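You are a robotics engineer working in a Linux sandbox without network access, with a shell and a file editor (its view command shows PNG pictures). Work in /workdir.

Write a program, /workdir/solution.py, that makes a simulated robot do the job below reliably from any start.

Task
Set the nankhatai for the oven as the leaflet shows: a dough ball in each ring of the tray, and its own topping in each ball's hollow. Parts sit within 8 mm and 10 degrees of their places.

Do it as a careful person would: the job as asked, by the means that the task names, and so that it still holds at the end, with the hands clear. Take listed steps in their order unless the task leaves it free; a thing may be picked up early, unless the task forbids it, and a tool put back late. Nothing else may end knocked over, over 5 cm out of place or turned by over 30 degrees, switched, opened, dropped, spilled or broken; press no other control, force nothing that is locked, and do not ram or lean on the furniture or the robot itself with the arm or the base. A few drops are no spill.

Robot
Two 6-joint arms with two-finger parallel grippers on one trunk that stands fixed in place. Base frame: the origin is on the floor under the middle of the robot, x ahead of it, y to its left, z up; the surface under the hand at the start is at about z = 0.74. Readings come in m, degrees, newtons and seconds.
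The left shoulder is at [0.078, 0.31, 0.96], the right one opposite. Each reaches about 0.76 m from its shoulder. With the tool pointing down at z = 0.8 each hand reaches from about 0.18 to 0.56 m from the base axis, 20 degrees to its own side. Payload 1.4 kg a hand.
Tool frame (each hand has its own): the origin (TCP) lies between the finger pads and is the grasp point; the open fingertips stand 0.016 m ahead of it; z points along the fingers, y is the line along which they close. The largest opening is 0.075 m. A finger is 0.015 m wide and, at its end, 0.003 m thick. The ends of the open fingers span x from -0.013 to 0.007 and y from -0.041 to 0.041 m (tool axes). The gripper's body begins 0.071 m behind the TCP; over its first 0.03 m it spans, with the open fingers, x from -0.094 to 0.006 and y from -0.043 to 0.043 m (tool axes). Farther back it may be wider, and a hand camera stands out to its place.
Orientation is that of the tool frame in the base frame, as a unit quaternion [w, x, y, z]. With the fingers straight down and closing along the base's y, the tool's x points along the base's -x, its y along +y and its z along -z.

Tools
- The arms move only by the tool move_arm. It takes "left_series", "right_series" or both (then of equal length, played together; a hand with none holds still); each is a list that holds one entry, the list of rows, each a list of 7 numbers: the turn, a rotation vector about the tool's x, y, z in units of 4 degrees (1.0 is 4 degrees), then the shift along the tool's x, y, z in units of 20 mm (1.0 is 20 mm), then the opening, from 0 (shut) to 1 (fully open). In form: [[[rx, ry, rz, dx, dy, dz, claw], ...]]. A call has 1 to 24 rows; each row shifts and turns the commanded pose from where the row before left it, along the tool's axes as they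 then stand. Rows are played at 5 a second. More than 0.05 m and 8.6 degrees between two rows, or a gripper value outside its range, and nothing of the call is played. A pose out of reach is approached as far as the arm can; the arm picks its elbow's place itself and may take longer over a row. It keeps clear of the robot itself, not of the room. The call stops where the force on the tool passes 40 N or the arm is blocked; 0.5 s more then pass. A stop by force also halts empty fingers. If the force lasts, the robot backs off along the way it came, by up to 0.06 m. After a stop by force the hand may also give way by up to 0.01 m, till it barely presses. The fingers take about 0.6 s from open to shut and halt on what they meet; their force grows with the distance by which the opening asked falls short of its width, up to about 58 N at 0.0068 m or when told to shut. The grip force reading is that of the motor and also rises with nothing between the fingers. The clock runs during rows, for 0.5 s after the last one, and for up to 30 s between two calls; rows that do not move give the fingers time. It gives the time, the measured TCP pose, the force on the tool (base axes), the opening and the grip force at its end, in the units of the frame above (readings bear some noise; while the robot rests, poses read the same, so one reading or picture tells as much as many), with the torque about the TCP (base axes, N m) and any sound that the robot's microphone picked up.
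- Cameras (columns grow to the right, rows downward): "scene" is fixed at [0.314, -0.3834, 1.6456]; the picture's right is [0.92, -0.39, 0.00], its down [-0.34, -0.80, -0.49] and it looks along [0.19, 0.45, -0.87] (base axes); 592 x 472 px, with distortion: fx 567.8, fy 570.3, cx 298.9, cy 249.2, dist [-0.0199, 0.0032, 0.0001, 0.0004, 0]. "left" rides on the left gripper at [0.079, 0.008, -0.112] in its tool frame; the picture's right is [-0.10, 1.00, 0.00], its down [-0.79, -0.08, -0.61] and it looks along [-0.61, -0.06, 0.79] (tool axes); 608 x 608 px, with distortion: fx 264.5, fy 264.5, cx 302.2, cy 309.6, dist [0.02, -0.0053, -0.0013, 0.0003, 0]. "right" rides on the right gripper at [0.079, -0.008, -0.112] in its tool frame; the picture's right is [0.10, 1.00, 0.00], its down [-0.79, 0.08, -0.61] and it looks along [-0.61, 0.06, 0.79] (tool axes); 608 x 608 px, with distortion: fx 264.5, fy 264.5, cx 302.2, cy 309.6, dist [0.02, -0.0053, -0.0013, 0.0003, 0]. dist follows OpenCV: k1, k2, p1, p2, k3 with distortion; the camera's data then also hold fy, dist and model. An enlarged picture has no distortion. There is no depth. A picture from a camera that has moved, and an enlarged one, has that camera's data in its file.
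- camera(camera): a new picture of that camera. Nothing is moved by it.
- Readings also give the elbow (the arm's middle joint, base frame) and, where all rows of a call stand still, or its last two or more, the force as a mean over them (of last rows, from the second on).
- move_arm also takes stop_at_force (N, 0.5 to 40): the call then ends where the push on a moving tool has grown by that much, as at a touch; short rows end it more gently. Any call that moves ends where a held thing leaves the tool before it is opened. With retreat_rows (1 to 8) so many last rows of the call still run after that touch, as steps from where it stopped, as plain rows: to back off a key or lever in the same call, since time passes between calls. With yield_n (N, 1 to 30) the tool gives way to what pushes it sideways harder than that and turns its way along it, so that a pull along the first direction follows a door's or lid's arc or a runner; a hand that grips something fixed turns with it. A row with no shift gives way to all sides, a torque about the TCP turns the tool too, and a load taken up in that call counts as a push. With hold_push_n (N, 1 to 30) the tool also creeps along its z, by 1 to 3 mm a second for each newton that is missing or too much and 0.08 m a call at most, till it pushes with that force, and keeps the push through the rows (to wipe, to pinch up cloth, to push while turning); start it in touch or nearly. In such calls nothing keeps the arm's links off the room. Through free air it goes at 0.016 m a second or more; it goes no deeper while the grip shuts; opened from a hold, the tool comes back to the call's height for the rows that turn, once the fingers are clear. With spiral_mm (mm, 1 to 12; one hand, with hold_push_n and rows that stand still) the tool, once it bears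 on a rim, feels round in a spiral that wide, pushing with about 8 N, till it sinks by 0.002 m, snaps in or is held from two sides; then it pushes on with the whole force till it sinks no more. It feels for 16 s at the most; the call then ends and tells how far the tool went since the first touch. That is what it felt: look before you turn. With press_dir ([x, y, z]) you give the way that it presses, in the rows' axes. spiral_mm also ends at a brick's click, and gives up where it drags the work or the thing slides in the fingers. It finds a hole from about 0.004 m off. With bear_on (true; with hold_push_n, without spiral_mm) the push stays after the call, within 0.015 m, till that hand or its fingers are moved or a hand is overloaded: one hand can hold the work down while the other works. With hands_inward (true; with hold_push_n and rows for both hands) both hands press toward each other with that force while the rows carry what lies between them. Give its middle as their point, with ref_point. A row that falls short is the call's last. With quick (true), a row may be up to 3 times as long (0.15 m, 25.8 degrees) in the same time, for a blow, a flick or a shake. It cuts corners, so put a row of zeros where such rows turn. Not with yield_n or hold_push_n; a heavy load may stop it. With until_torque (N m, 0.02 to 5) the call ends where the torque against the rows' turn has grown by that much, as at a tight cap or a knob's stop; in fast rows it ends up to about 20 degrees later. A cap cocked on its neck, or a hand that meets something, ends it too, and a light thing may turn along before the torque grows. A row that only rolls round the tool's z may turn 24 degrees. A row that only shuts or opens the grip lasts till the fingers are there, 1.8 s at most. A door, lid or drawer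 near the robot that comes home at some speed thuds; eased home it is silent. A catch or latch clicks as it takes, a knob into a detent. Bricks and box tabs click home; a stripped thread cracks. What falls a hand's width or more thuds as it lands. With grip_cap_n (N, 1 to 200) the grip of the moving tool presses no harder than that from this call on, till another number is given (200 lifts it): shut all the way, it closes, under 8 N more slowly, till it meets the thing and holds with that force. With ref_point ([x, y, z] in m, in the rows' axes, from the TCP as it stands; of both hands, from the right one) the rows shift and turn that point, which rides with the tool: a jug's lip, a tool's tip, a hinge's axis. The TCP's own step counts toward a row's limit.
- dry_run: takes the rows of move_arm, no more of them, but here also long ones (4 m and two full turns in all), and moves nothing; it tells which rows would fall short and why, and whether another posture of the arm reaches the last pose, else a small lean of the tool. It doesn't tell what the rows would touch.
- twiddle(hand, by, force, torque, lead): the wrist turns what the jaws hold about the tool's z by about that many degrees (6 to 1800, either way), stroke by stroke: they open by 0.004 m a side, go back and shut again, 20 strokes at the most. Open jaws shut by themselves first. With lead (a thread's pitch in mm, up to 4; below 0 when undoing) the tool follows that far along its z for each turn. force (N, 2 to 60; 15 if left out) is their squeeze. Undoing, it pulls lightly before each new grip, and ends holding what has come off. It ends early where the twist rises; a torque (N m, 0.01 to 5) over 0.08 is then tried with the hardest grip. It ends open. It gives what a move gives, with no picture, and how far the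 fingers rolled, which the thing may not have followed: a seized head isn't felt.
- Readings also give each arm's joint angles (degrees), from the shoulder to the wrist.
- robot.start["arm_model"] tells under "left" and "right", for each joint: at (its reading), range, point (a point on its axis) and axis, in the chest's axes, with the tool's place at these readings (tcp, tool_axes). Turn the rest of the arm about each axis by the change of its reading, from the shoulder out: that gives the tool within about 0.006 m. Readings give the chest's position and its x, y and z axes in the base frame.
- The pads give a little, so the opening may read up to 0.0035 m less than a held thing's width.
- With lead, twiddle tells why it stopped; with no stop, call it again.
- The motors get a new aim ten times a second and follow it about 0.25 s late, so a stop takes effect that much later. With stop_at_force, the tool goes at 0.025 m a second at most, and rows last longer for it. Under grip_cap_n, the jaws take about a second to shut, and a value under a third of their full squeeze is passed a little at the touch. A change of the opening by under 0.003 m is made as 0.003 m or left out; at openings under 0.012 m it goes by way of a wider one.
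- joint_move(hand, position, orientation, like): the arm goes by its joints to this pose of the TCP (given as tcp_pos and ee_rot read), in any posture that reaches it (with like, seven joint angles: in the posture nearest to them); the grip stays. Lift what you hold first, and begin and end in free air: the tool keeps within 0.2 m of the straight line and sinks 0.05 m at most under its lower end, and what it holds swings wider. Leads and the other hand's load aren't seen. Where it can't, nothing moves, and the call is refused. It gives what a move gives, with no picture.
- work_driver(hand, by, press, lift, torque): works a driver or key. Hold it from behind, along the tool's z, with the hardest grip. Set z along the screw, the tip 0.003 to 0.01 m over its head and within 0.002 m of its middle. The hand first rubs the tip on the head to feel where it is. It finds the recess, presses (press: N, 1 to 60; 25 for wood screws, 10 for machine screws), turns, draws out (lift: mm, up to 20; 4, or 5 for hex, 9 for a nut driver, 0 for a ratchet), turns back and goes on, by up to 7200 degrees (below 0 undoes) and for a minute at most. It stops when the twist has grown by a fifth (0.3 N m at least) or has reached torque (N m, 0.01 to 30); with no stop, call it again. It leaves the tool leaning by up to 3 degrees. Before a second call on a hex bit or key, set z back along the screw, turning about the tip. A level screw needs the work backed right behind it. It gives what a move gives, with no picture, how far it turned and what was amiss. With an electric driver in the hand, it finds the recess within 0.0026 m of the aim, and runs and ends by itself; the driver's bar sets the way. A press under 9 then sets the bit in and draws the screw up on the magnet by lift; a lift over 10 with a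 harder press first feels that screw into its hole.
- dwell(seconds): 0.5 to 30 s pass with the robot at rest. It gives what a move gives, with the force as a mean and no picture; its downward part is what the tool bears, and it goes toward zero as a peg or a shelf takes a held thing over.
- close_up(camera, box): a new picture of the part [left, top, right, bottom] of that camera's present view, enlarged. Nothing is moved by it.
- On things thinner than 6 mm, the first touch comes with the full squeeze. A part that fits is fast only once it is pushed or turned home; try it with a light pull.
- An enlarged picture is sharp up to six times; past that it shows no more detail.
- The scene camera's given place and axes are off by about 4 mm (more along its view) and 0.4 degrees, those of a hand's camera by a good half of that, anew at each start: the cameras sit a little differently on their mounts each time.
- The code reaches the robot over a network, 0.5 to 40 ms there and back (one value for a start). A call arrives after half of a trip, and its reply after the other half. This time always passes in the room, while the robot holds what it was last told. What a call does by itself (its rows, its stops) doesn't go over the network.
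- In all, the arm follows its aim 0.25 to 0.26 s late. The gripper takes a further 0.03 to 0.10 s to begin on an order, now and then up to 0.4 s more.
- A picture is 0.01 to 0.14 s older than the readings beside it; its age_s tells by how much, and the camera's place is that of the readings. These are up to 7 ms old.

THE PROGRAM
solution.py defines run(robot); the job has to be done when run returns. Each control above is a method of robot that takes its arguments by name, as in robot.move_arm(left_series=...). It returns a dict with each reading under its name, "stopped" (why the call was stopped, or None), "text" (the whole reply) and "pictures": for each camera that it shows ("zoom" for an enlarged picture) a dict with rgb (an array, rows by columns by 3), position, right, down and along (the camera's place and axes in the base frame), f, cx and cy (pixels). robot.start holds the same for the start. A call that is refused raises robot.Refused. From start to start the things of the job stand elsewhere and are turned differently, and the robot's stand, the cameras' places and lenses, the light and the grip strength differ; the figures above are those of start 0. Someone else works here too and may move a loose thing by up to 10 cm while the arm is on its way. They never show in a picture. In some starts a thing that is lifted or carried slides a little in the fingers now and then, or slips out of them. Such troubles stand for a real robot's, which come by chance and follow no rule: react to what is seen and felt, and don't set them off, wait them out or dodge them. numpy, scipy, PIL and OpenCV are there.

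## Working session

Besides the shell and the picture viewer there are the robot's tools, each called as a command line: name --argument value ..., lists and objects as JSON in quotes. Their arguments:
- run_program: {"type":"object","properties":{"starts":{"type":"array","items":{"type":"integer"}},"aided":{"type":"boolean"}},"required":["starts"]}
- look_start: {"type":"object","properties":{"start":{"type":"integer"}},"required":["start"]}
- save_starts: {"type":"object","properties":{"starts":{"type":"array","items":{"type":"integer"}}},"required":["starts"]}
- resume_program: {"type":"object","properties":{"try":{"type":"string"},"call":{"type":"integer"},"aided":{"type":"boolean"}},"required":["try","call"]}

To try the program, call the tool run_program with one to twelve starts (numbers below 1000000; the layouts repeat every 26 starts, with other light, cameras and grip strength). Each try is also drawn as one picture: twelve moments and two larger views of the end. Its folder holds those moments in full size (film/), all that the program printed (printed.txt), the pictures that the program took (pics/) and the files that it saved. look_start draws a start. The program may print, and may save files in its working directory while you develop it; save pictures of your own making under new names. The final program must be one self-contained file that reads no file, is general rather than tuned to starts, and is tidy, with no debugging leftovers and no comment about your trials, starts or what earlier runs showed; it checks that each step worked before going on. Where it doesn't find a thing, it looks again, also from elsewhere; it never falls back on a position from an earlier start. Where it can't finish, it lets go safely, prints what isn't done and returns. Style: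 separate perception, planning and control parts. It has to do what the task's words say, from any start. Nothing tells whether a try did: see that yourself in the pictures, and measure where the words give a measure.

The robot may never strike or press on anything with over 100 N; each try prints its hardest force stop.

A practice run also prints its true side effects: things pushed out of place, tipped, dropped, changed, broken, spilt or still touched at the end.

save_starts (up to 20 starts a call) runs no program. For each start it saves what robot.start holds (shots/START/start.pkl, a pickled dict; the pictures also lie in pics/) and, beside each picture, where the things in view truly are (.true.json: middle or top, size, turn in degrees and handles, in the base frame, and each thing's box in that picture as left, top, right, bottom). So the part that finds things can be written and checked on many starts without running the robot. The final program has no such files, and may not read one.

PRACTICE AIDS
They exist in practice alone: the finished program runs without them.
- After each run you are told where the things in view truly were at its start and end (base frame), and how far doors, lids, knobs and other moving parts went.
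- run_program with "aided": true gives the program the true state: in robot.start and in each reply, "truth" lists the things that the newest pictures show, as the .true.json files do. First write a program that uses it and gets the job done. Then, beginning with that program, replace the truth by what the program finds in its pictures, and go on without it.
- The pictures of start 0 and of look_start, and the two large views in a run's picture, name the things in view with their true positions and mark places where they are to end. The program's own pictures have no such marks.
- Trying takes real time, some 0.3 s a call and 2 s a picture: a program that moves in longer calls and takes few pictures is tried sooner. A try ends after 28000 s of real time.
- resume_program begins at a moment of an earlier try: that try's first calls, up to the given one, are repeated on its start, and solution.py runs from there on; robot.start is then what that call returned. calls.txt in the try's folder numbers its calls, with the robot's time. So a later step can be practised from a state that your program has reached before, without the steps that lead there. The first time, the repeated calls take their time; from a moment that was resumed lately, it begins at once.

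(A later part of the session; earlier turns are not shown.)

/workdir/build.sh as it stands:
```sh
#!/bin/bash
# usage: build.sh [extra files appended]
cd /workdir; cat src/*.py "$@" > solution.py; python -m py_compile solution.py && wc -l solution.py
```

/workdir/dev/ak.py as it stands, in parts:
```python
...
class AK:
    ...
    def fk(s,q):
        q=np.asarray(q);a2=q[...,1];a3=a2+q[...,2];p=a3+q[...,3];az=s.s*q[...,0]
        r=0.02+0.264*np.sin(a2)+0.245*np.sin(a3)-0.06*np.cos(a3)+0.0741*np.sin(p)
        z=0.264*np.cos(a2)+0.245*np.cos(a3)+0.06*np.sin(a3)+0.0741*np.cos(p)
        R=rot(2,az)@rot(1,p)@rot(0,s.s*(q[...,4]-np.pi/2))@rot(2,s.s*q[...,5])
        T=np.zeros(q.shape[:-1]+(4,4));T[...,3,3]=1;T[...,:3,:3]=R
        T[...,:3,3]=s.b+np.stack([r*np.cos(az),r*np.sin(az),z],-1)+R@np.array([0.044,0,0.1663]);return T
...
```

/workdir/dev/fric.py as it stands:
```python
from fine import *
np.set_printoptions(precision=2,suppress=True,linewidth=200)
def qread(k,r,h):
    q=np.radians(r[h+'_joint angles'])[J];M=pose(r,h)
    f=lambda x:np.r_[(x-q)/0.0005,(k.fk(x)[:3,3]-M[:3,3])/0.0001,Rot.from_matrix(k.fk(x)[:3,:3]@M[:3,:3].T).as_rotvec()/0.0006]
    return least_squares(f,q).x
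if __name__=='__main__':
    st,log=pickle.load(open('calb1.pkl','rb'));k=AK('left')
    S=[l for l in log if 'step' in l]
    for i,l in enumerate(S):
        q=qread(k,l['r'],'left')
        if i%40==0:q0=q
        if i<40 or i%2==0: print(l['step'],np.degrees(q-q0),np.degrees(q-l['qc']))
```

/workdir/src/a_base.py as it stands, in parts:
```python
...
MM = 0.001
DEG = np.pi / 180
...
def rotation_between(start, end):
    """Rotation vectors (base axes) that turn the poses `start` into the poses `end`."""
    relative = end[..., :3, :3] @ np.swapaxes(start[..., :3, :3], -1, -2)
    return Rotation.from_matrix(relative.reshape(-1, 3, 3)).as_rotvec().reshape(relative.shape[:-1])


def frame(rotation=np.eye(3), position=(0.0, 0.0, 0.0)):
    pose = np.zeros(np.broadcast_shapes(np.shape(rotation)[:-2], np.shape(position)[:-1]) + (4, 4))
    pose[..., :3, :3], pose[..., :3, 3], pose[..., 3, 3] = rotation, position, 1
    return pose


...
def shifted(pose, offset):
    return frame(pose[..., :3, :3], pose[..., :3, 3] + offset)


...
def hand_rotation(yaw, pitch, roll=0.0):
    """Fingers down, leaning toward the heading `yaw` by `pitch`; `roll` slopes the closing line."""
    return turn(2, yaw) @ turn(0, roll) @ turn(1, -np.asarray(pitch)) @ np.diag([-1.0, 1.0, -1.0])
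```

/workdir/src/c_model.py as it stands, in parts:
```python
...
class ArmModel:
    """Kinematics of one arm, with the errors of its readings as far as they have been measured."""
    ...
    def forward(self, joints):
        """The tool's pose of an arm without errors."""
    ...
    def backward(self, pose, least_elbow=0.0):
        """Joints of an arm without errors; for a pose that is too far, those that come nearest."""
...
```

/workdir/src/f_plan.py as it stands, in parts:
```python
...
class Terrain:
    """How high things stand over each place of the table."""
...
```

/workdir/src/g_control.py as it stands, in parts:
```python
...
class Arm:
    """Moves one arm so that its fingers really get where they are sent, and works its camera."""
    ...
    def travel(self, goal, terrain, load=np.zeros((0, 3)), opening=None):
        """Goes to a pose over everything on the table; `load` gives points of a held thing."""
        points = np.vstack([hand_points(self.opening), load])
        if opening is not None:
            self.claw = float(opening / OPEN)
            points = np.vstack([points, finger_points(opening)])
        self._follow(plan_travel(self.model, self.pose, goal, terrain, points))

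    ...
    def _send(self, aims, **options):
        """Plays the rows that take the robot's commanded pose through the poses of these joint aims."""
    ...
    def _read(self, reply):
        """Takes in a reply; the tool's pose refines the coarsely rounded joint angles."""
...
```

```bash
cd /workdir/dev; cat > t_steps.py <<'EOF'
exec(open('t_rings.py').read().split('for s in range(26)')[0])
from fric import qread
from ak import AK
np.set_printoptions(precision=2,suppress=True,linewidth=220,floatmode='fixed',sign=' ')
st,log=pickle.load(open('calb1.pkl','rb'));k=AK('left');S=[l for l in log if 'step' in l]
for i,l in enumerate(S):
    q=qread(k,l['r'],'left');A=k.fk(l['qc']);Q=k.fk(q)
    if 3<i<14 or 24<i<34 or 43<i<54 or 66<i<80: print(i,l['step'],(q-l['qc'])/DEG,(Q[:3,3]-A[:3,3])*1000,rotation_between(A,Q)/DEG)
print(S[0]['r']['text'])
EOF
python t_steps.py
```

```text
4 1 [-0.12 -0.93  0.05 -0.16 -0.29  0.07] [ 2.59 -1.02  6.02] [-0.65 -0.86  0.16]
5 1 [-0.23 -0.95  0.04 -0.09 -0.45 -0.03] [ 2.54 -0.64  6.16] [-0.77 -0.76  0.14]
6 1 [-0.39 -0.83  0.06 -0.16 -0.53 -0.10] [ 2.78  0.27  5.23] [-0.82 -0.67  0.23]
7 1 [-0.40 -0.74  0.10 -0.24 -0.62 -0.21] [ 2.61  0.23  4.40] [-0.87 -0.59  0.13]
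8 1 [-0.29 -0.74  0.12 -0.28 -0.29 -0.17] [ 2.75  0.27  4.32] [-0.59 -0.73  0.10]
9 1 [-0.32 -0.66  0.03 -0.06 -0.39  0.10] [ 2.10  0.20  4.16] [-0.62 -0.49  0.39]
10 1 [-0.40 -0.80  0.45 -0.16 -0.58 -0.10] [ 0.50  1.00  3.53] [-0.72 -0.26  0.27]
11 1 [-0.37 -0.69  0.31 -0.30 -0.29 -0.09] [ 1.85  1.13  3.24] [-0.52 -0.53  0.27]
12 1 [-0.38 -0.36  0.10  0.11 -0.28 -0.19] [ 0.68  1.78  2.04] [-0.31 -0.04  0.18]
13 1 [-0.38 -0.52  0.36 -0.19 -0.47 -0.30] [ 0.58  1.31  2.01] [-0.55 -0.15  0.07]
25 -1 [ 0.09  0.98  0.35  0.10  0.05  0.49] [-5.10  1.04 -8.05] [ 0.50  1.35  0.40]
26 -1 [ 0.02  0.94  0.53 -0.08  0.03  0.51] [-5.08  1.48 -8.51] [ 0.46  1.31  0.49]
27 -1 [ 0.01  0.75  0.52  0.00  0.09  0.61] [-4.79  1.52 -7.24] [ 0.45  1.19  0.61]
28 -1 [ 0.05  0.77  0.71 -0.15  0.03  0.30] [-5.37  1.53 -8.21] [ 0.45  1.26  0.26]
29 -1 [ 0.01  0.68  0.73 -0.11  0.05  0.40] [-5.28  1.74 -7.70] [ 0.44  1.22  0.39]
30 -1 [-0.08  0.63  0.68 -0.30  0.05  0.51] [-3.88  1.80 -7.19] [ 0.30  0.96  0.59]
31 -1 [-0.00  0.72  0.61 -0.08  0.06  0.22] [-4.63  1.73 -7.61] [ 0.45  1.16  0.23]
32 -1 [ 0.00  0.86  0.52  0.11  0.19  0.33] [-5.07  2.21 -8.34] [ 0.63  1.36  0.36]
33 -1 [ 0.09  0.80  0.66 -0.08  0.20  0.38] [-5.16  1.55 -8.54] [ 0.59  1.26  0.33]
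44 1 [-0.18 -1.06  0.27 -0.36 -0.23  0.13] [ 3.04 -0.05  8.72] [-0.63 -1.01  0.17]
45 1 [-0.21 -0.84  0.34 -0.57 -0.31  0.03] [ 2.86  0.08  6.56] [-0.62 -0.91  0.07]
46 1 [-0.28 -0.90  0.27 -0.56 -0.33 -0.06] [ 3.70  0.54  7.47] [-0.63 -1.04  0.06]
47 1 [-0.30 -1.00  0.52 -0.78 -0.34 -0.11] [ 3.48  0.71  7.32] [-0.65 -1.11  0.02]
48 1 [-0.31 -1.00  0.35 -0.34 -0.14  0.03] [ 2.98  1.49  7.50] [-0.46 -0.89  0.26]
49 1 [-0.33 -0.82  0.53 -0.28 -0.22 -0.08] [ 1.26  2.15  4.82] [-0.34 -0.48  0.15]
50 1 [-0.43 -0.96  0.35 -0.47 -0.22 -0.14] [ 3.76  2.26  7.18] [-0.48 -0.97  0.20]
51 1 [-0.51 -0.69  0.24 -0.37 -0.42 -0.25] [ 3.34  2.64  5.27] [-0.51 -0.68  0.09]
52 1 [-0.45 -0.71  0.06 -0.25 -0.23 -0.35] [ 4.03  2.41  6.13] [-0.34 -0.82  0.03]
53 1 [-0.47 -0.60 -0.05 -0.06 -0.33  0.03] [ 3.54  2.18  5.52] [-0.53 -0.56  0.35]
67 -1 [ 0.05  1.03  0.38  0.13  0.15  0.64] [ -5.35   1.29 -11.86] [ 0.28  1.53  0.57]
68 -1 [ 0.13  1.20  0.43  0.01  0.13  0.44] [ -5.77   0.72 -13.57] [ 0.39  1.60  0.31]
69 -1 [ 0.16  1.08  0.34  0.14  0.26  0.51] [ -5.37   0.62 -12.26] [ 0.43  1.51  0.41]
70 -1 [ 0.12  1.03  0.35 -0.17  0.40  0.56] [ -3.90   0.84 -11.41] [ 0.39  1.16  0.57]
71 -1 [ 0.05  0.85  0.62 -0.19  0.16  0.42] [ -4.72   1.18 -11.33] [ 0.29  1.27  0.38]
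72 -1 [ 0.04  0.85  0.87 -0.06  0.08  0.43] [ -6.49   1.64 -13.13] [ 0.34  1.65  0.35]
73 -1 [ 0.09  0.79  1.03 -0.18  0.16  0.44] [ -6.74   1.46 -13.33] [ 0.38  1.61  0.36]
74 1 [-0.01  0.61  0.87 -0.55 -0.03  0.42] [-4.04  1.02 -9.90] [ 0.03  0.97  0.32]
75 1 [-0.08  0.42  0.74 -0.77 -0.14  0.33] [-2.03  0.80 -6.89] [-0.17  0.47  0.26]
76 1 [-0.12  0.29  0.56 -0.44 -0.15  0.26] [-1.86  1.21 -5.21] [-0.12  0.48  0.24]
77 1 [-0.21  0.05  0.37 -0.64 -0.25  0.16] [ 0.64  1.02 -1.40] [-0.35 -0.12  0.19]
78 0 [-0.24  0.08  0.36 -0.64 -0.31  0.15] [ 0.64  1.16 -1.69] [-0.38 -0.07  0.18]
79 0 [-0.24  0.08  0.36 -0.64 -0.31  0.15] [ 0.64  1.16 -1.69] [-0.38 -0.07  0.18]
clock: 235.6
left_tcp_pos: [0.4497, 0.1496, 0.8231]
left_ee_rot: [0.088, 0.169, 0.982, -0.015]
left_wrist_force: [-1.1, -0.8, 0.5]
left_ft_torque: [0.01, 0.0, -0.02]
left_grip_width: 0.0751
left_grip_force: 0.1
left_joint angles: [21.0, 38.9, 0.0, 87.7, 43.2, 90.3, 1.5]
left_elbow: [0.2329, 0.233, 1.1652]
right_tcp_pos: [0.2518, -0.4994, 0.9486]
right_ee_rot: [-0.003, 0.342, 0.94, 0.001]
right_wrist_force: [0.2, 0.1, -0.6]
right_ft_torque: [0.01, 0.01, -0.02]
right_grip_width: 0.0751
right_grip_force: 0.1
right_joint angles: [-45.3, 11.2, 0.0, 99.4, 69.7, 90.0, -5.2]
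right_elbow: [0.1099, -0.351, 1.219]
left joints allow a turn about the tool's z of: [120.0, -120.0]
chest position: [0.0, -0.0, 0.96]
chest axes: [[1.0, 0.0, 0.0], [0.0, 1.0, 0.0], [0.0, 0.0, 1.0]]
```

```bash
cd /workdir; cat > dev/exp5.py <<'EOF'
import pickle
def run(robot):
    np.set_printoptions(precision=2,suppress=True,linewidth=220,floatmode='fixed',sign=' ')
    a=Arm(robot,'left');m=a.model;flat=Terrain(0.76);LOG=[]
    for name,T in (('far',frame(hand_rotation(-10*DEG,30*DEG),[0.635,0.2,0.83])),('mid',frame(hand_rotation(-10*DEG,0),[0.42,0.2,0.83]))):
        a.travel(T,flat);C=m.forward(a.aim)
        def step(tag,d,n=1,still=0):
            nonlocal C
            aims=[]
            for i in range(n): C=shifted(C,np.array(d)*MM/n);aims.append(m.backward(C))
            a._send(aims+[aims[-1]]*still);LOG.append((name,tag,C,a.joints,m.backward(C)))
        step('pre',[-14,0,0],3);step('pre',[8,0,0],3)
        for i in range(30): step('x',[0.2,0,0])
        for i in range(6): step('back',[-10,0,0],2);step('fwd',[10,0,0],2)
        for i in range(4): step('backs',[-10,0,0],8,2);step('fwds',[10,0,0],8,2)
        for i in range(4): step('zero',[0,0,0])
        step('pre',[0,0,-18],4)
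        for i in range(25): step('z',[0,0,-0.3])
        step('pre',[0,8,0],4)
        for i in range(25): step('y',[0,0.3,0])
    pickle.dump(LOG,open('log.pkl','wb'))
EOF
./build.sh dev/exp5.py
```

```text
758 solution.py
```

run_program --starts '[8]' --aided true

```text
start 8: the program ran to its end; ended at 202 s after 218 calls; force stops 0; side effects: none; picture: runs/010_start8/film.png
truly, at the start (base frame, m): lined oven tray middle [0.54, 0.125, 0.746], turned -90.0 degrees; cardamom dough ball middle [0.536, 0.421, 0.756], turned -88.0 degrees; cardamom dough ball middle [0.629, 0.326, 0.756], turned -98.0 degrees; whole almond middle [0.538, -0.162, 0.752], turned 155.0 degrees; cardamom dough ball middle [0.413, 0.489, 0.755], turned -31.0 degrees; whole almond middle [0.616, -0.127, 0.752], turned 72.0 degrees; rose dough ball middle [0.465, 0.344, 0.756], turned -88.0 degrees; candied cherry middle [0.483, -0.194, 0.755], turned 2.0 degrees; rose dough ball middle [0.539, 0.527, 0.756], turned 68.0 degrees; candied cherry middle [0.415, -0.13, 0.747], turned 49.0 degrees; rose dough ball middle [0.61, 0.424, 0.756], turned -88.0 degrees; candied cherry middle [0.615, -0.044, 0.749], turned 2.0 degrees; cocoa dough ball middle [0.629, 0.516, 0.756], turned 159.0 degrees; pistachio kernel middle [0.548, -0.252, 0.745], turned -1.0 degrees; cocoa dough ball middle [0.455, 0.399, 0.756], turned -172.0 degrees; pistachio kernel middle [0.421, -0.218, 0.745], turned -104.0 degrees
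truly, at the end (base frame, m): lined oven tray middle [0.54, 0.125, 0.746], turned -90.0 degrees; cardamom dough ball middle [0.536, 0.421, 0.756], turned -88.0 degrees; cardamom dough ball middle [0.629, 0.326, 0.756], turned -98.0 degrees; whole almond middle [0.538, -0.162, 0.752], turned 155.0 degrees; cardamom dough ball middle [0.413, 0.489, 0.755], turned -31.0 degrees; whole almond middle [0.616, -0.127, 0.752], turned 72.0 degrees; rose dough ball middle [0.465, 0.344, 0.756], turned -88.0 degrees; candied cherry middle [0.483, -0.194, 0.755], turned 2.0 degrees; rose dough ball middle [0.539, 0.527, 0.756], turned 68.0 degrees; candied cherry middle [0.415, -0.13, 0.747], turned 49.0 degrees; rose dough ball middle [0.61, 0.424, 0.756], turned -88.0 degrees; candied cherry middle [0.615, -0.044, 0.749], turned 2.0 degrees; cocoa dough ball middle [0.629, 0.516, 0.756], turned 159.0 degrees; pistachio kernel middle [0.548, -0.252, 0.745], turned -1.0 degrees; cocoa dough ball middle [0.455, 0.399, 0.756], turned -172.0 degrees; pistachio kernel middle [0.421, -0.218, 0.745], turned -104.0 degrees
```

```bash
cd /workdir/dev; cat > common.py <<'EOF'
import sys,pickle,json,time,glob
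sys.path.insert(0,'/workdir/dev')
exec(''.join(open(f).read() for f in sorted(glob.glob('/workdir/src/*.py'))))
from util import loadpic,save,scat
np.set_printoptions(precision=2,suppress=True,linewidth=220,floatmode='fixed',sign=' ')
EOF
cat > t5.py <<'EOF'
exec(open('common.py').read())
L=pickle.load(open(glob.glob('../runs/010_start8/log.pkl')[0],'rb'));m=ArmModel('left')
for i,(name,tag,C,q,aim) in enumerate(L):
    if name=='far' and (tag not in 'yz' or i%2==0): print(tag,C[:3,3]*1000,(m.forward(q)[:3,3]-C[:3,3])*1000,(q/DEG)[1:4],((q-aim)/DEG)[:5])
EOF
python t5.py
```

```text
pre [ 622.76  196.69  829.20] [-1.51  2.29 -6.96] [ 57.27  57.90  35.12] [-0.22  0.63  0.20 -0.13 -0.15]
pre [ 630.76  196.69  829.20] [ 0.97  0.21  5.79] [ 58.10  53.91  36.71] [-0.05 -1.08  1.03 -0.82 -0.07]
x [ 630.96  196.69  829.20] [ 0.79  0.47  5.87] [ 58.09  53.91  36.72] [-0.07 -1.16  1.16 -0.87 -0.06]
x [ 631.16  196.69  829.20] [ 1.09  0.44  5.18] [ 58.37  53.51  36.91] [-0.07 -0.95  0.89 -0.75 -0.06]
x [ 631.36  196.69  829.20] [ 0.88  0.36  5.18] [ 58.37  53.51  36.91] [-0.06 -1.01  1.02 -0.81 -0.06]
x [ 631.56  196.69  829.20] [ 1.72  0.27  5.75] [ 58.63  52.91  37.20] [-0.06 -0.83  0.55 -0.58 -0.06]
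x [ 631.76  196.69  829.20] [ 1.52  0.27  5.83] [ 58.62  52.91  37.20] [-0.06 -0.90  0.68 -0.64 -0.06]
x [ 631.96  196.69  829.20] [ 1.32  0.18  5.83] [ 58.62  52.91  37.20] [-0.05 -0.97  0.81 -0.70 -0.06]
x [ 632.16  196.69  829.20] [ 1.17  0.17  5.73] [ 58.65  52.88  37.21] [-0.04 -1.01  0.91 -0.76 -0.05]
x [ 632.36  196.69  829.20] [ 1.03  0.18  5.74] [ 58.65  52.87  37.20] [-0.04 -1.07  1.03 -0.83 -0.05]
x [ 632.56  196.69  829.20] [ 1.66  0.05  5.28] [ 58.99  52.33  37.43] [-0.04 -0.80  0.62 -0.66 -0.05]
x [ 632.76  196.69  829.20] [ 1.46  0.05  5.28] [ 58.99  52.33  37.43] [-0.03 -0.87  0.75 -0.73 -0.05]
x [ 632.96  196.69  829.20] [ 1.26  0.05  5.28] [ 58.99  52.33  37.43] [-0.03 -0.94  0.88 -0.79 -0.05]
x [ 633.16  196.69  829.20] [ 1.11  0.06  5.28] [ 59.00  52.32  37.42] [-0.03 -1.01  1.01 -0.86 -0.04]
x [ 633.36  196.69  829.20] [ 1.00  0.05  5.33] [ 59.00  52.32  37.40] [-0.02 -1.08  1.14 -0.94 -0.04]
x [ 633.56  196.69  829.20] [ 0.80  0.05  5.33] [ 59.00  52.32  37.40] [-0.02 -1.15  1.27 -1.01 -0.04]
x [ 633.76  196.69  829.20] [ 1.15 -0.14  5.74] [ 59.30  51.61  37.90] [-0.01 -0.91  0.70 -0.58 -0.04]
x [ 633.96  196.69  829.20] [ 0.95 -0.14  5.74] [ 59.30  51.61  37.90] [-0.01 -0.98  0.84 -0.64 -0.04]
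x [ 634.16  196.69  829.20] [ 0.75 -0.14  5.74] [ 59.30  51.61  37.90] [-0.00 -1.05  0.97 -0.71 -0.03]
x [ 634.36  196.69  829.20] [ 1.38 -0.32  5.04] [ 59.60  51.20  37.99] [ 0.01 -0.82  0.70 -0.68 -0.03]
x [ 634.56  196.69  829.20] [ 1.72 -0.34  5.37] [ 59.82  50.71  38.29] [ 0.00 -0.68  0.34 -0.45 -0.03]
x [ 634.76  196.69  829.20] [ 1.57 -0.33  5.37] [ 59.82  50.71  38.28] [ 0.00 -0.75  0.47 -0.52 -0.03]
x [ 634.96  196.69  829.20] [ 1.37 -0.42  5.37] [ 59.82  50.70  38.28] [ 0.02 -0.82  0.61 -0.59 -0.03]
x [ 635.16  196.69  829.20] [ 1.22 -0.43  5.27] [ 59.85  50.67  38.28] [ 0.02 -0.86  0.72 -0.65 -0.03]
x [ 635.36  196.69  829.20] [ 1.70 -0.63  5.79] [ 60.08  50.11  38.61] [ 0.03 -0.70  0.29 -0.39 -0.02]
x [ 635.56  196.69  829.20] [ 1.43 -0.80  5.71] [ 60.09  50.12  38.61] [ 0.05 -0.77  0.44 -0.45 -0.02]
x [ 635.76  196.69  829.20] [ 2.04 -0.62  6.07] [ 60.32  49.60  38.88] [ 0.03 -0.61  0.06 -0.25 -0.02]
x [ 635.96  196.69  829.20] [ 1.77 -0.71  5.89] [ 60.33  49.61  38.87] [ 0.04 -0.67  0.21 -0.32 -0.02]
x [ 636.16  196.69  829.20] [ 1.62 -0.70  5.90] [ 60.34  49.60  38.87] [ 0.04 -0.74  0.34 -0.40 -0.02]
x [ 636.36  196.69  829.20] [ 1.42 -0.70  5.90] [ 60.34  49.60  38.87] [ 0.04 -0.81  0.48 -0.47 -0.01]
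x [ 636.56  196.69  829.20] [ 1.84 -0.93  6.39] [ 60.58  49.02  39.22] [ 0.06 -0.64  0.04 -0.18 -0.01]
x [ 636.76  196.69  829.20] [ 1.70 -0.92  6.40] [ 60.58  49.01  39.21] [ 0.06 -0.71  0.18 -0.26 -0.01]
back [ 626.76  196.69  829.20] [ -2.71   1.09 -11.96] [ 59.37  54.82  36.83] [-0.07  1.49 -0.54  0.47 -0.08]
fwd [ 636.76  196.69  829.20] [ 2.52 -1.08 10.10] [ 59.99  49.49  38.79] [ 0.07 -1.30  0.65 -0.68  0.00]
back [ 626.76  196.69  829.20] [ -2.65   0.97 -11.70] [ 59.35  54.81  36.84] [-0.06  1.47 -0.55  0.48 -0.07]
fwd [ 636.76  196.69  829.20] [ 3.54 -1.29  8.49] [ 60.48  48.91  38.91] [ 0.06 -0.81  0.07 -0.56  0.01]
back [ 626.76  196.69  829.20] [ -3.27   0.89 -14.17] [ 59.60  54.83  36.81] [-0.04  1.72 -0.53  0.45 -0.08]
fwd [ 636.76  196.69  829.20] [ 3.94 -1.40 10.97] [ 60.27  48.82  39.02] [ 0.07 -1.03 -0.02 -0.45  0.02]
back [ 626.76  196.69  829.20] [ -3.58   0.67 -13.33] [ 59.47  54.88  36.89] [-0.02  1.59 -0.48  0.53 -0.08]
fwd [ 636.76  196.69  829.20] [ 3.59 -1.98 10.73] [ 60.25  48.89  39.01] [ 0.13 -1.04  0.05 -0.46  0.03]
back [ 626.76  196.69  829.20] [ -3.10   0.48 -13.38] [ 59.62  54.60  37.00] [-0.01  1.74 -0.76  0.64 -0.08]
fwd [ 636.76  196.69  829.20] [ 2.66 -1.26  9.61] [ 60.10  49.40  38.79] [ 0.08 -1.20  0.56 -0.67  0.01]
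back [ 626.76  196.69  829.20] [ -3.44   0.74 -13.31] [ 59.50  54.81  36.92] [-0.03  1.62 -0.55  0.56 -0.08]
fwd [ 636.76  196.69  829.20] [ 2.28 -1.91  8.60] [ 60.19  49.40  38.80] [ 0.15 -1.10  0.56 -0.67  0.02]
backs [ 626.76  196.69  829.20] [-2.30  0.39 -8.94] [ 58.82  55.32  36.44] [-0.01  0.93 -0.04  0.08 -0.06]
fwds [ 636.76  196.69  829.20] [ 1.41 -1.34  5.08] [ 60.55  49.37  38.88] [ 0.10 -0.74  0.54 -0.59  0.02]
backs [ 626.76  196.69  829.20] [-1.62  0.17 -9.08] [ 59.09  54.81  36.70] [ 0.00  1.21 -0.55  0.34 -0.06]
fwds [ 636.76  196.69  829.20] [ 1.30 -0.88  5.76] [ 60.42  49.49  38.87] [ 0.06 -0.88  0.65 -0.60 -0.00]
backs [ 626.76  196.69  829.20] [-1.90  0.25 -8.95] [ 58.93  55.12  36.50] [-0.01  1.04 -0.24  0.14 -0.10]
fwds [ 636.76  196.69  829.20] [ 0.87 -0.77  5.77] [ 60.30  49.70  38.81] [ 0.06 -0.99  0.86 -0.66 -0.00]
backs [ 626.76  196.69  829.20] [-2.00  0.51 -8.66] [ 58.90  55.10  36.58] [-0.03  1.02 -0.26  0.23 -0.10]
fwds [ 636.76  196.69  829.20] [ 1.73 -1.13  6.65] [ 60.57  49.00  39.22] [ 0.09 -0.73  0.16 -0.25  0.04]
zero [ 636.76  196.69  829.20] [ 1.73 -1.13  6.65] [ 60.57  49.00  39.22] [ 0.09 -0.73  0.16 -0.25  0.04]
zero [ 636.76  196.69  829.20] [ 1.79 -1.13  6.65] [ 60.57  48.99  39.21] [ 0.09 -0.73  0.15 -0.26  0.04]
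zero [ 636.76  196.69  829.20] [ 1.87 -1.14  6.67] [ 60.60  48.93  39.24] [ 0.09 -0.70  0.09 -0.23  0.04]
zero [ 636.76  196.69  829.20] [ 1.87 -1.14  6.67] [ 60.60  48.93  39.24] [ 0.09 -0.70  0.09 -0.23  0.04]
pre [ 636.76  196.69  811.20] [ 2.21 -1.41  9.01] [ 61.45  50.89  36.42] [ 0.11 -0.77 -0.30  0.23  0.06]
z [ 636.76  196.69  810.60] [ 2.06 -1.50  9.26] [ 61.47  50.91  36.42] [ 0.12 -0.78 -0.35  0.33  0.06]
z [ 636.76  196.69  810.00] [ 1.72 -1.84  8.67] [ 61.63  50.82  36.49] [ 0.16 -0.66 -0.50  0.51  0.05]
z [ 636.76  196.69  809.40] [ 2.17 -2.01  9.33] [ 61.61  50.90  36.29] [ 0.17 -0.72 -0.49  0.41  0.05]
z [ 636.76  196.69  808.80] [ 2.36 -1.87  9.11] [ 61.61  51.11  36.01] [ 0.14 -0.75 -0.35  0.23  0.01]
z [ 636.76  196.69  808.20] [ 2.40 -1.78  8.95] [ 61.71  51.09  35.97] [ 0.13 -0.69 -0.44  0.29  0.01]
z [ 636.76  196.69  807.60] [ 2.11 -1.26  8.06] [ 61.71  51.41  35.68] [ 0.08 -0.72 -0.18  0.11 -0.00]
z [ 636.76  196.69  807.00] [ 1.55 -1.48  6.51] [ 61.85  51.58  35.52] [ 0.12 -0.62 -0.07  0.05  0.05]
z [ 636.76  196.69  806.40] [ 1.14 -1.49  5.45] [ 61.80  52.08  35.06] [ 0.12 -0.72  0.36 -0.30  0.01]
z [ 636.76  196.69  805.80] [ 1.01 -1.62  5.84] [ 61.82  52.08  35.08] [ 0.15 -0.74  0.30 -0.19  0.05]
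z [ 636.76  196.69  805.20] [ 0.98 -1.28  6.42] [ 61.81  52.09  35.09] [ 0.12 -0.78  0.25 -0.08  0.05]
z [ 636.76  196.69  804.60] [ 1.25 -1.58  6.96] [ 61.82  52.10  34.99] [ 0.13 -0.81  0.20 -0.08  0.01]
z [ 636.76  196.69  804.00] [ 1.01 -1.72  5.56] [ 61.90  52.41  34.62] [ 0.16 -0.77  0.44 -0.34  0.05]
pre [ 636.76  204.69  803.70] [ 0.49 -2.62  3.15] [ 61.81  53.13  34.25] [ 0.31 -0.43  0.25 -0.24  0.34]
y [ 636.76  205.29  803.70] [ 0.44 -1.87  2.62] [ 61.82  53.21  34.21] [ 0.24 -0.39  0.27 -0.25  0.36]
y [ 636.76  205.89  803.70] [ 0.49 -2.39  2.43] [ 61.85  53.19  34.21] [ 0.30 -0.32  0.18 -0.22  0.39]
y [ 636.76  206.49  803.70] [ 0.50 -2.91  2.43] [ 61.85  53.19  34.21] [ 0.35 -0.29  0.12 -0.19  0.42]
y [ 636.76  207.09  803.70] [ 0.50 -3.51  2.43] [ 61.85  53.19  34.21] [ 0.41 -0.26  0.06 -0.16  0.45]
y [ 636.76  207.69  803.70] [ 0.71 -3.10  2.27] [ 61.87  53.18  34.19] [ 0.38 -0.20 -0.01 -0.15  0.47]
y [ 636.76  208.29  803.70] [ 0.94 -2.90  2.45] [ 61.88  53.12  34.23] [ 0.34 -0.16 -0.13 -0.08  0.42]
y [ 636.76  208.89  803.70] [ 1.09 -2.53  2.29] [ 61.90  53.12  34.22] [ 0.31 -0.11 -0.19 -0.07  0.43]
y [ 636.76  209.49  803.70] [ 1.14 -2.32  2.11] [ 61.91  53.13  34.22] [ 0.28 -0.07 -0.23 -0.04  0.38]
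y [ 636.76  210.09  803.70] [ 1.43 -2.25  2.38] [ 61.90  53.11  34.21] [ 0.27 -0.05 -0.32 -0.02  0.39]
y [ 636.76  210.69  803.70] [ 1.43 -2.76  2.30] [ 61.91  53.11  34.21] [ 0.33 -0.02 -0.37  0.00  0.43]
y [ 636.76  211.29  803.70] [ 1.58 -2.45  2.14] [ 61.93  53.11  34.20] [ 0.28  0.03 -0.43  0.02  0.38]
y [ 636.76  211.89  803.70] [ 1.60 -2.97  2.22] [ 61.92  53.11  34.20] [ 0.34  0.05 -0.49  0.05  0.41]
```

```bash
cd /workdir; cat > dev/exp5.py <<'EOF'
import pickle
def run(robot):
    a=Arm(robot,'left');m=a.model;flat=Terrain(0.76);LOG=[]
    for name,T in (('far',frame(hand_rotation(-10*DEG,30*DEG),[0.645,0.2,0.83])),):
        a.travel(T,flat);aim=a.aim
        def step(tag,d,n=1,still=0,via=None):
            nonlocal aim
            aims=[aim+np.array(d)*DEG*(i+1)/n for i in range(n)];aim=aims[-1]
            if via is not None: aims=[aim+np.array(via)*DEG]+aims
            a._send(aims+[aim]*still);LOG.append((name,tag,m.forward(aim),a.joints,aim))
        for k in range(2):
            step('up',[0,-4,3,-2,0,0],2)
            for i in range(4): a._read(robot.dwell(seconds=0.5));LOG.append((name,'dwell',m.forward(aim),a.joints,aim))
            step('down',[0,4,-3,2,0,0],2)
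            for i in range(4): a._read(robot.dwell(seconds=0.5));LOG.append((name,'dwell',m.forward(aim),a.joints,aim))
        step('mid',[0,-0.8,0,0,0,0],1,2)
        for i in range(14): step('j3 plain',[0,0,0.1,0,0,0],1,2)
        for i in range(14): step('j3 jig2',[0,0,0.1,0,0,0],1,2,[0,0.35,0,0,0,0])
        for i in range(14): step('j3 jig2',[0,0,-0.1,0,0,0],1,2,[0,0.35,0,0,0,0])
        for i in range(12): step('j4 jig2',[0,0,0,0.1,0,0],1,2,[0,0.35,0,0,0,0])
        for i in range(12): step('j4 plain',[0,0,0,-0.1,0,0],1,2)
    pickle.dump(LOG,open('log.pkl','wb'))
EOF
./build.sh dev/exp5.py
```

```text
759 solution.py
```

run_program --starts '[8]' --aided true

```text
start 8: the program ran to its end; ended at 108 s after 88 calls; force stops 0; side effects: none; picture: runs/011_start8/film.png
truly, at the start (base frame, m): lined oven tray middle [0.54, 0.125, 0.746], turned -90.0 degrees; cardamom dough ball middle [0.536, 0.421, 0.756], turned -88.0 degrees; cardamom dough ball middle [0.629, 0.326, 0.756], turned -98.0 degrees; whole almond middle [0.538, -0.162, 0.752], turned 155.0 degrees; cardamom dough ball middle [0.413, 0.489, 0.755], turned -31.0 degrees; whole almond middle [0.616, -0.127, 0.752], turned 72.0 degrees; rose dough ball middle [0.465, 0.344, 0.756], turned -88.0 degrees; candied cherry middle [0.483, -0.194, 0.755], turned 2.0 degrees; rose dough ball middle [0.539, 0.527, 0.756], turned 68.0 degrees; candied cherry middle [0.415, -0.13, 0.747], turned 49.0 degrees; rose dough ball middle [0.61, 0.424, 0.756], turned -88.0 degrees; candied cherry middle [0.615, -0.044, 0.749], turned 2.0 degrees; cocoa dough ball middle [0.629, 0.516, 0.756], turned 159.0 degrees; pistachio kernel middle [0.548, -0.252, 0.745], turned -1.0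 degrees; cocoa dough ball middle [0.455, 0.399, 0.756], turned -172.0 degrees; pistachio kernel middle [0.421, -0.218, 0.745], turned -104.0 degrees
truly, at the end (base frame, m): lined oven tray middle [0.54, 0.125, 0.746], turned -90.0 degrees; cardamom dough ball middle [0.536, 0.421, 0.756], turned -88.0 degrees; cardamom dough ball middle [0.629, 0.326, 0.756], turned -98.0 degrees; whole almond middle [0.538, -0.162, 0.752], turned 155.0 degrees; cardamom dough ball middle [0.413, 0.489, 0.755], turned -31.0 degrees; whole almond middle [0.616, -0.127, 0.752], turned 72.0 degrees; rose dough ball middle [0.465, 0.344, 0.756], turned -88.0 degrees; candied cherry middle [0.483, -0.194, 0.755], turned 2.0 degrees; rose dough ball middle [0.539, 0.527, 0.756], turned 68.0 degrees; candied cherry middle [0.415, -0.13, 0.747], turned 49.0 degrees; rose dough ball middle [0.61, 0.424, 0.756], turned -88.0 degrees; candied cherry middle [0.615, -0.044, 0.749], turned 2.0 degrees; cocoa dough ball middle [0.629, 0.516, 0.756], turned 159.0 degrees; pistachio kernel middle [0.548, -0.252, 0.745], turned -1.0 degrees; cocoa dough ball middle [0.455, 0.399, 0.756], turned -172.0 degrees; pistachio kernel middle [0.421, -0.218, 0.745], turned -104.0 degrees
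```

```bash
cd /workdir/dev; cat > t5.py <<'EOF'
exec(open('common.py').read())
L=pickle.load(open(sorted(glob.glob('../runs/0*_start8/log.pkl'))[-1],'rb'));m=ArmModel('left')
for i,(name,tag,C,q,aim) in enumerate(L):
    print(tag,(m.forward(q)[:3,3])[[0,2]]*1000,(q/DEG)[1:4],((q-aim)/DEG)[1:4])
EOF
python t5.py
```

```text
up [ 647.92  843.41] [ 62.96  42.90  42.23] [ 1.59 -1.02  0.94]
dwell [ 648.52  844.18] [ 62.87  42.96  42.07] [ 1.50 -0.95  0.77]
dwell [ 648.52  844.18] [ 62.87  42.96  42.07] [ 1.50 -0.95  0.77]
dwell [ 648.62  844.22] [ 62.86  42.99  42.02] [ 1.49 -0.92  0.72]
dwell [ 648.62  844.22] [ 62.86  42.99  42.02] [ 1.49 -0.92  0.72]
down [ 647.90  838.52] [ 63.87  42.09  42.62] [-1.51  1.18 -0.67]
dwell [ 647.84  838.43] [ 63.87  42.10  42.63] [-1.51  1.19 -0.67]
dwell [ 647.84  838.43] [ 63.87  42.10  42.63] [-1.51  1.19 -0.67]
dwell [ 647.83  838.34] [ 63.88  42.10  42.62] [-1.50  1.19 -0.67]
dwell [ 647.83  838.26] [ 63.89  42.11  42.62] [-1.49  1.19 -0.68]
up [ 647.31  841.20] [ 62.84  43.62  41.68] [ 1.47 -0.29  0.39]
dwell [ 647.32  841.29] [ 62.83  43.62  41.69] [ 1.46 -0.30  0.39]
dwell [ 647.33  841.37] [ 62.82  43.62  41.69] [ 1.45 -0.30  0.40]
dwell [ 647.32  841.46] [ 62.82  43.62  41.70] [ 1.44 -0.30  0.40]
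dwell [ 647.38  841.55] [ 62.81  43.61  41.69] [ 1.44 -0.31  0.39]
down [ 649.96  841.46] [ 64.09  41.13  42.95] [-1.28  0.22 -0.35]
dwell [ 649.50  838.81] [ 64.38  41.08  42.97] [-0.99  0.16 -0.32]
dwell [ 649.38  838.75] [ 64.38  41.08  43.00] [-0.99  0.16 -0.30]
dwell [ 649.33  838.66] [ 64.39  41.09  43.00] [-0.99  0.17 -0.29]
dwell [ 649.32  838.57] [ 64.39  41.09  43.00] [-0.98  0.17 -0.30]
mid [ 647.94  834.91] [ 64.53  41.53  42.82] [-0.05  0.61 -0.47]
j3 plain [ 648.83  837.99] [ 64.59  40.76  43.37] [ 0.01 -0.25  0.07]
j3 plain [ 648.40  837.39] [ 64.48  41.09  43.19] [-0.09 -0.03 -0.10]
j3 plain [ 648.40  837.39] [ 64.48  41.09  43.19] [-0.09 -0.13 -0.10]
j3 plain [ 645.96  832.80] [ 64.46  41.99  42.88] [-0.12  0.67 -0.41]
j3 plain [ 645.93  832.80] [ 64.46  41.98  42.88] [-0.11  0.57 -0.41]
j3 plain [ 645.89  834.43] [ 64.51  41.50  43.39] [-0.07 -0.02  0.09]
j3 plain [ 646.05  834.14] [ 64.40  41.80  43.08] [-0.17  0.18 -0.21]
j3 plain [ 643.20  828.56] [ 64.29  43.09  42.51] [-0.28  1.37 -0.79]
j3 plain [ 643.14  828.55] [ 64.29  43.10  42.51] [-0.29  1.28 -0.78]
j3 plain [ 642.84  831.04] [ 64.44  42.17  43.49] [-0.13  0.25  0.19]
j3 plain [ 642.81  831.07] [ 64.38  42.29  43.40] [-0.20  0.27  0.10]
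j3 plain [ 642.81  831.07] [ 64.38  42.29  43.40] [-0.20  0.17  0.10]
j3 plain [ 641.79  827.42] [ 64.30  43.21  42.71] [-0.27  1.00 -0.59]
j3 plain [ 641.27  827.12] [ 64.37  43.11  42.93] [-0.21  0.79 -0.36]
j3 jig2 [ 642.16  830.03] [ 64.47  42.29  43.51] [-0.11 -0.13  0.21]
j3 jig2 [ 642.12  829.57] [ 64.41  42.51  43.32] [-0.16 -0.01  0.03]
j3 jig2 [ 642.10  827.40] [ 64.32  43.22  42.62] [-0.26  0.60 -0.68]
j3 jig2 [ 641.00  826.54] [ 64.32  43.31  42.80] [-0.25  0.60 -0.50]
j3 jig2 [ 641.39  828.44] [ 64.37  42.80  43.22] [-0.20 -0.02 -0.08]
j3 jig2 [ 640.25  826.73] [ 64.41  43.01  43.30] [-0.16  0.09 -0.00]
j3 jig2 [ 638.30  825.27] [ 64.40  43.23  43.53] [-0.18  0.21  0.24]
j3 jig2 [ 638.68  825.23] [ 64.48  43.10  43.52] [-0.10 -0.02  0.23]
j3 jig2 [ 637.88  822.37] [ 64.43  43.82  42.99] [-0.15  0.60 -0.31]
j3 jig2 [ 637.43  820.09] [ 64.29  44.61  42.31] [-0.29  1.29 -0.99]
j3 jig2 [ 637.95  823.35] [ 64.52  43.39  43.38] [-0.06 -0.02  0.08]
j3 jig2 [ 635.66  818.30] [ 64.51  44.42  42.82] [-0.06  0.90 -0.48]
j3 jig2 [ 636.54  821.50] [ 64.59  43.58  43.48] [ 0.01 -0.04  0.18]
j3 jig2 [ 636.72  819.63] [ 64.46  44.29  42.71] [-0.11  0.57 -0.58]
j3 jig2 [ 636.18  819.80] [ 64.44  44.27  42.90] [-0.14  0.65 -0.39]
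j3 jig2 [ 636.26  820.30] [ 64.56  43.89  43.22] [-0.02  0.37 -0.07]
j3 jig2 [ 637.83  823.25] [ 64.62  43.19  43.58] [ 0.04 -0.23  0.28]
j3 jig2 [ 638.22  824.65] [ 64.67  42.80  43.82] [ 0.09 -0.51  0.52]
j3 jig2 [ 638.92  824.76] [ 64.59  42.99  43.51] [ 0.02 -0.22  0.21]
j3 jig2 [ 639.17  825.75] [ 64.68  42.59  43.81] [ 0.10 -0.52  0.51]
j3 jig2 [ 639.51  825.97] [ 64.61  42.72  43.63] [ 0.03 -0.29  0.34]
j3 jig2 [ 639.74  825.88] [ 64.59  42.80  43.51] [ 0.01 -0.11  0.21]
j3 jig2 [ 640.28  825.74] [ 64.62  42.80  43.39] [ 0.04 -0.02  0.09]
j3 jig2 [ 640.36  827.12] [ 64.71  42.31  43.80] [ 0.13 -0.41  0.51]
j3 jig2 [ 639.97  823.33] [ 64.46  43.68  42.61] [-0.12  1.06 -0.69]
j3 jig2 [ 641.16  827.12] [ 64.47  42.89  43.12] [-0.11  0.37 -0.18]
j3 jig2 [ 640.80  826.32] [ 64.49  42.99  43.08] [-0.08  0.57 -0.21]
j3 jig2 [ 640.92  826.90] [ 64.51  42.83  43.23] [-0.07  0.51 -0.07]
j4 jig2 [ 641.13  826.49] [ 64.48  43.00  43.01] [-0.10  0.69 -0.39]
j4 jig2 [ 641.23  825.33] [ 64.42  43.40  42.59] [-0.15  1.09 -0.90]
j4 jig2 [ 640.57  824.09] [ 64.43  43.62  42.53] [-0.15  1.31 -1.07]
j4 jig2 [ 638.24  822.13] [ 64.37  44.01  42.73] [-0.20  1.69 -0.97]
j4 jig2 [ 638.86  824.13] [ 64.37  43.60  43.02] [-0.21  1.28 -0.77]
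j4 jig2 [ 638.95  825.84] [ 64.51  42.92  43.64] [-0.07  0.60 -0.26]
j4 jig2 [ 639.14  826.02] [ 64.46  42.99  43.52] [-0.12  0.68 -0.47]
j4 jig2 [ 637.84  823.91] [ 64.45  43.40  43.43] [-0.13  1.09 -0.67]
j4 jig2 [ 637.33  824.67] [ 64.46  43.17  43.78] [-0.12  0.86 -0.41]
j4 jig2 [ 636.95  824.33] [ 64.46  43.21  43.83] [-0.11  0.89 -0.47]
j4 jig2 [ 638.21  826.71] [ 64.45  42.78  44.01] [-0.13  0.46 -0.39]
j4 jig2 [ 637.07  825.01] [ 64.43  43.13  43.93] [-0.15  0.82 -0.57]
j4 plain [ 637.15  824.99] [ 64.49  43.00  44.01] [-0.08  0.69 -0.39]
j4 plain [ 637.16  825.07] [ 64.48  43.00  44.01] [-0.09  0.69 -0.29]
j4 plain [ 638.26  827.41] [ 64.55  42.41  44.33] [-0.03  0.09  0.14]
j4 plain [ 638.55  826.18] [ 64.48  42.88  43.79] [-0.10  0.56 -0.31]
j4 plain [ 638.73  826.21] [ 64.52  42.80  43.80] [-0.06  0.48 -0.20]
j4 plain [ 638.82  826.31] [ 64.54  42.74  43.83] [-0.04  0.42 -0.06]
j4 plain [ 640.13  827.05] [ 64.47  42.80  43.51] [-0.10  0.48 -0.28]
j4 plain [ 640.15  827.05] [ 64.52  42.70  43.58] [-0.05  0.38 -0.12]
j4 plain [ 640.15  827.13] [ 64.51  42.69  43.58] [-0.06  0.38 -0.01]
j4 plain [ 640.92  826.19] [ 64.40  43.21  42.91] [-0.17  0.89 -0.58]
j4 plain [ 640.90  826.08] [ 64.47  43.09  42.99] [-0.10  0.77 -0.40]
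j4 plain [ 642.05  828.43] [ 64.55  42.48  43.30] [-0.03  0.16  0.01]
```

```bash
cd /workdir/dev; cat > t5b.py <<'EOF'
exec(open('common.py').read())
L=pickle.load(open('../runs/011_start8/log.pkl','rb'));m=ArmModel('left')
L=[l for l in L if l[1][0]=='j']
C=np.array([l[2] for l in L]);e=np.array([(l[3]-l[4])/DEG for l in L]);y=e[:,2]-e[:,3]-e[:,1]
P=C[:,:3,3]*1000;Q=Rotation.from_matrix(C[:,:3,:3]).as_quat()
# periodogram of the error against each commanded coordinate
for nm,v,fs in (('x',P[:,0],np.arange(0.2,3,0.01)),('y',P[:,1],np.arange(0.2,3,0.01)),('z',P[:,2],np.arange(0.2,3,0.01)),('qw',Q[:,3]*1000,np.arange(0.2,3,0.01))):
    pw=np.array([abs(np.mean((y-y.mean())*np.exp(2j*np.pi*f*v)))/y.std() for f in fs]);i=np.argsort(-pw)[:3];print(nm,fs[i],pw[i])
best=[]
for fx in np.arange(-1.3,1.3,0.01):
  for fz in np.arange(0,1.3,0.01):
    best.append((abs(np.mean((y-y.mean())*np.exp(2j*np.pi*(fx*P[:,0]+fz*P[:,2]))))/y.std(),fx,fz))
best.sort(reverse=True);print(np.array(best[:5]))
for l,yy,p in list(zip(L,y,P))[:42]: print(l[1],p,'%.2f'%yy,end=' | ')
EOF
python t5b.py
```

```text
x [ 2.50  2.49  2.51] [ 0.35  0.35  0.34]
y [ 1.41  1.40  1.42] [ 0.20  0.20  0.20]
z [ 1.79  1.80  0.20] [ 0.23  0.23  0.22]
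qw [ 1.07  2.26  1.31] [ 0.20  0.20  0.20]
[[ 0.38 -0.10  0.15]
 [ 0.38 -0.11  0.16]
 [ 0.38 -0.09  0.14]
 [ 0.38 -0.08  0.14]
 [ 0.38 -0.09  0.15]]
j3 plain [ 648.04  196.43  836.73] -0.34 | j3 plain [ 647.63  196.50  836.14] 0.17 | j3 plain [ 647.22  196.58  835.55] 0.07 | j3 plain [ 646.81  196.65  834.96] 1.20 | j3 plain [ 646.40  196.72  834.37] 1.10 | j3 plain [ 645.99  196.79  833.78] -0.04 | j3 plain [ 645.58  196.86  833.20] 0.57 | j3 plain [ 645.16  196.93  832.61] 2.45 | j3 plain [ 644.75  197.01  832.03] 2.35 | j3 plain [ 644.33  197.08  831.44] 0.19 | j3 plain [ 643.92  197.15  830.86] 0.37 | j3 plain [ 643.50  197.22  830.27] 0.27 | j3 plain [ 643.08  197.30  829.69] 1.86 | j3 plain [ 642.66  197.37  829.11] 1.36 | j3 jig2 [ 642.24  197.44  828.53] -0.24 | j3 jig2 [ 641.82  197.52  827.95] 0.13 | j3 jig2 [ 641.40  197.59  827.37] 1.54 | j3 jig2 [ 640.97  197.66  826.79] 1.34 | j3 jig2 [ 640.55  197.74  826.21] 0.26 | j3 jig2 [ 640.12  197.81  825.63] 0.26 | j3 jig2 [ 639.70  197.89  825.06] 0.15 | j3 jig2 [ 639.27  197.96  824.48] -0.15 | j3 jig2 [ 638.84  198.03  823.91] 1.06 | j3 jig2 [ 638.41  198.11  823.33] 2.57 | j3 jig2 [ 637.98  198.18  822.76] -0.05 | j3 jig2 [ 637.55  198.26  822.18] 1.45 | j3 jig2 [ 637.12  198.33  821.61] -0.23 | j3 jig2 [ 636.69  198.41  821.04] 1.27 | j3 jig2 [ 637.12  198.33  821.61] 1.19 | j3 jig2 [ 637.55  198.26  822.18] 0.46 | j3 jig2 [ 637.98  198.18  822.76] -0.55 | j3 jig2 [ 638.41  198.11  823.33] -1.13 | j3 jig2 [ 638.84  198.03  823.91] -0.45 | j3 jig2 [ 639.27  197.96  824.48] -1.14 | j3 jig2 [ 639.70  197.89  825.06] -0.66 | j3 jig2 [ 640.12  197.81  825.63] -0.34 | j3 jig2 [ 640.55  197.74  826.21] -0.15 | j3 jig2 [ 640.97  197.66  826.79] -1.04 | j3 jig2 [ 641.40  197.59  827.37] 1.87 | j3 jig2 [ 641.82  197.52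  827.95] 0.66 | j3 jig2 [ 642.24  197.44  828.53] 0.87 | j3 jig2 [ 642.66  197.37  829.11] 0.65 | 
```

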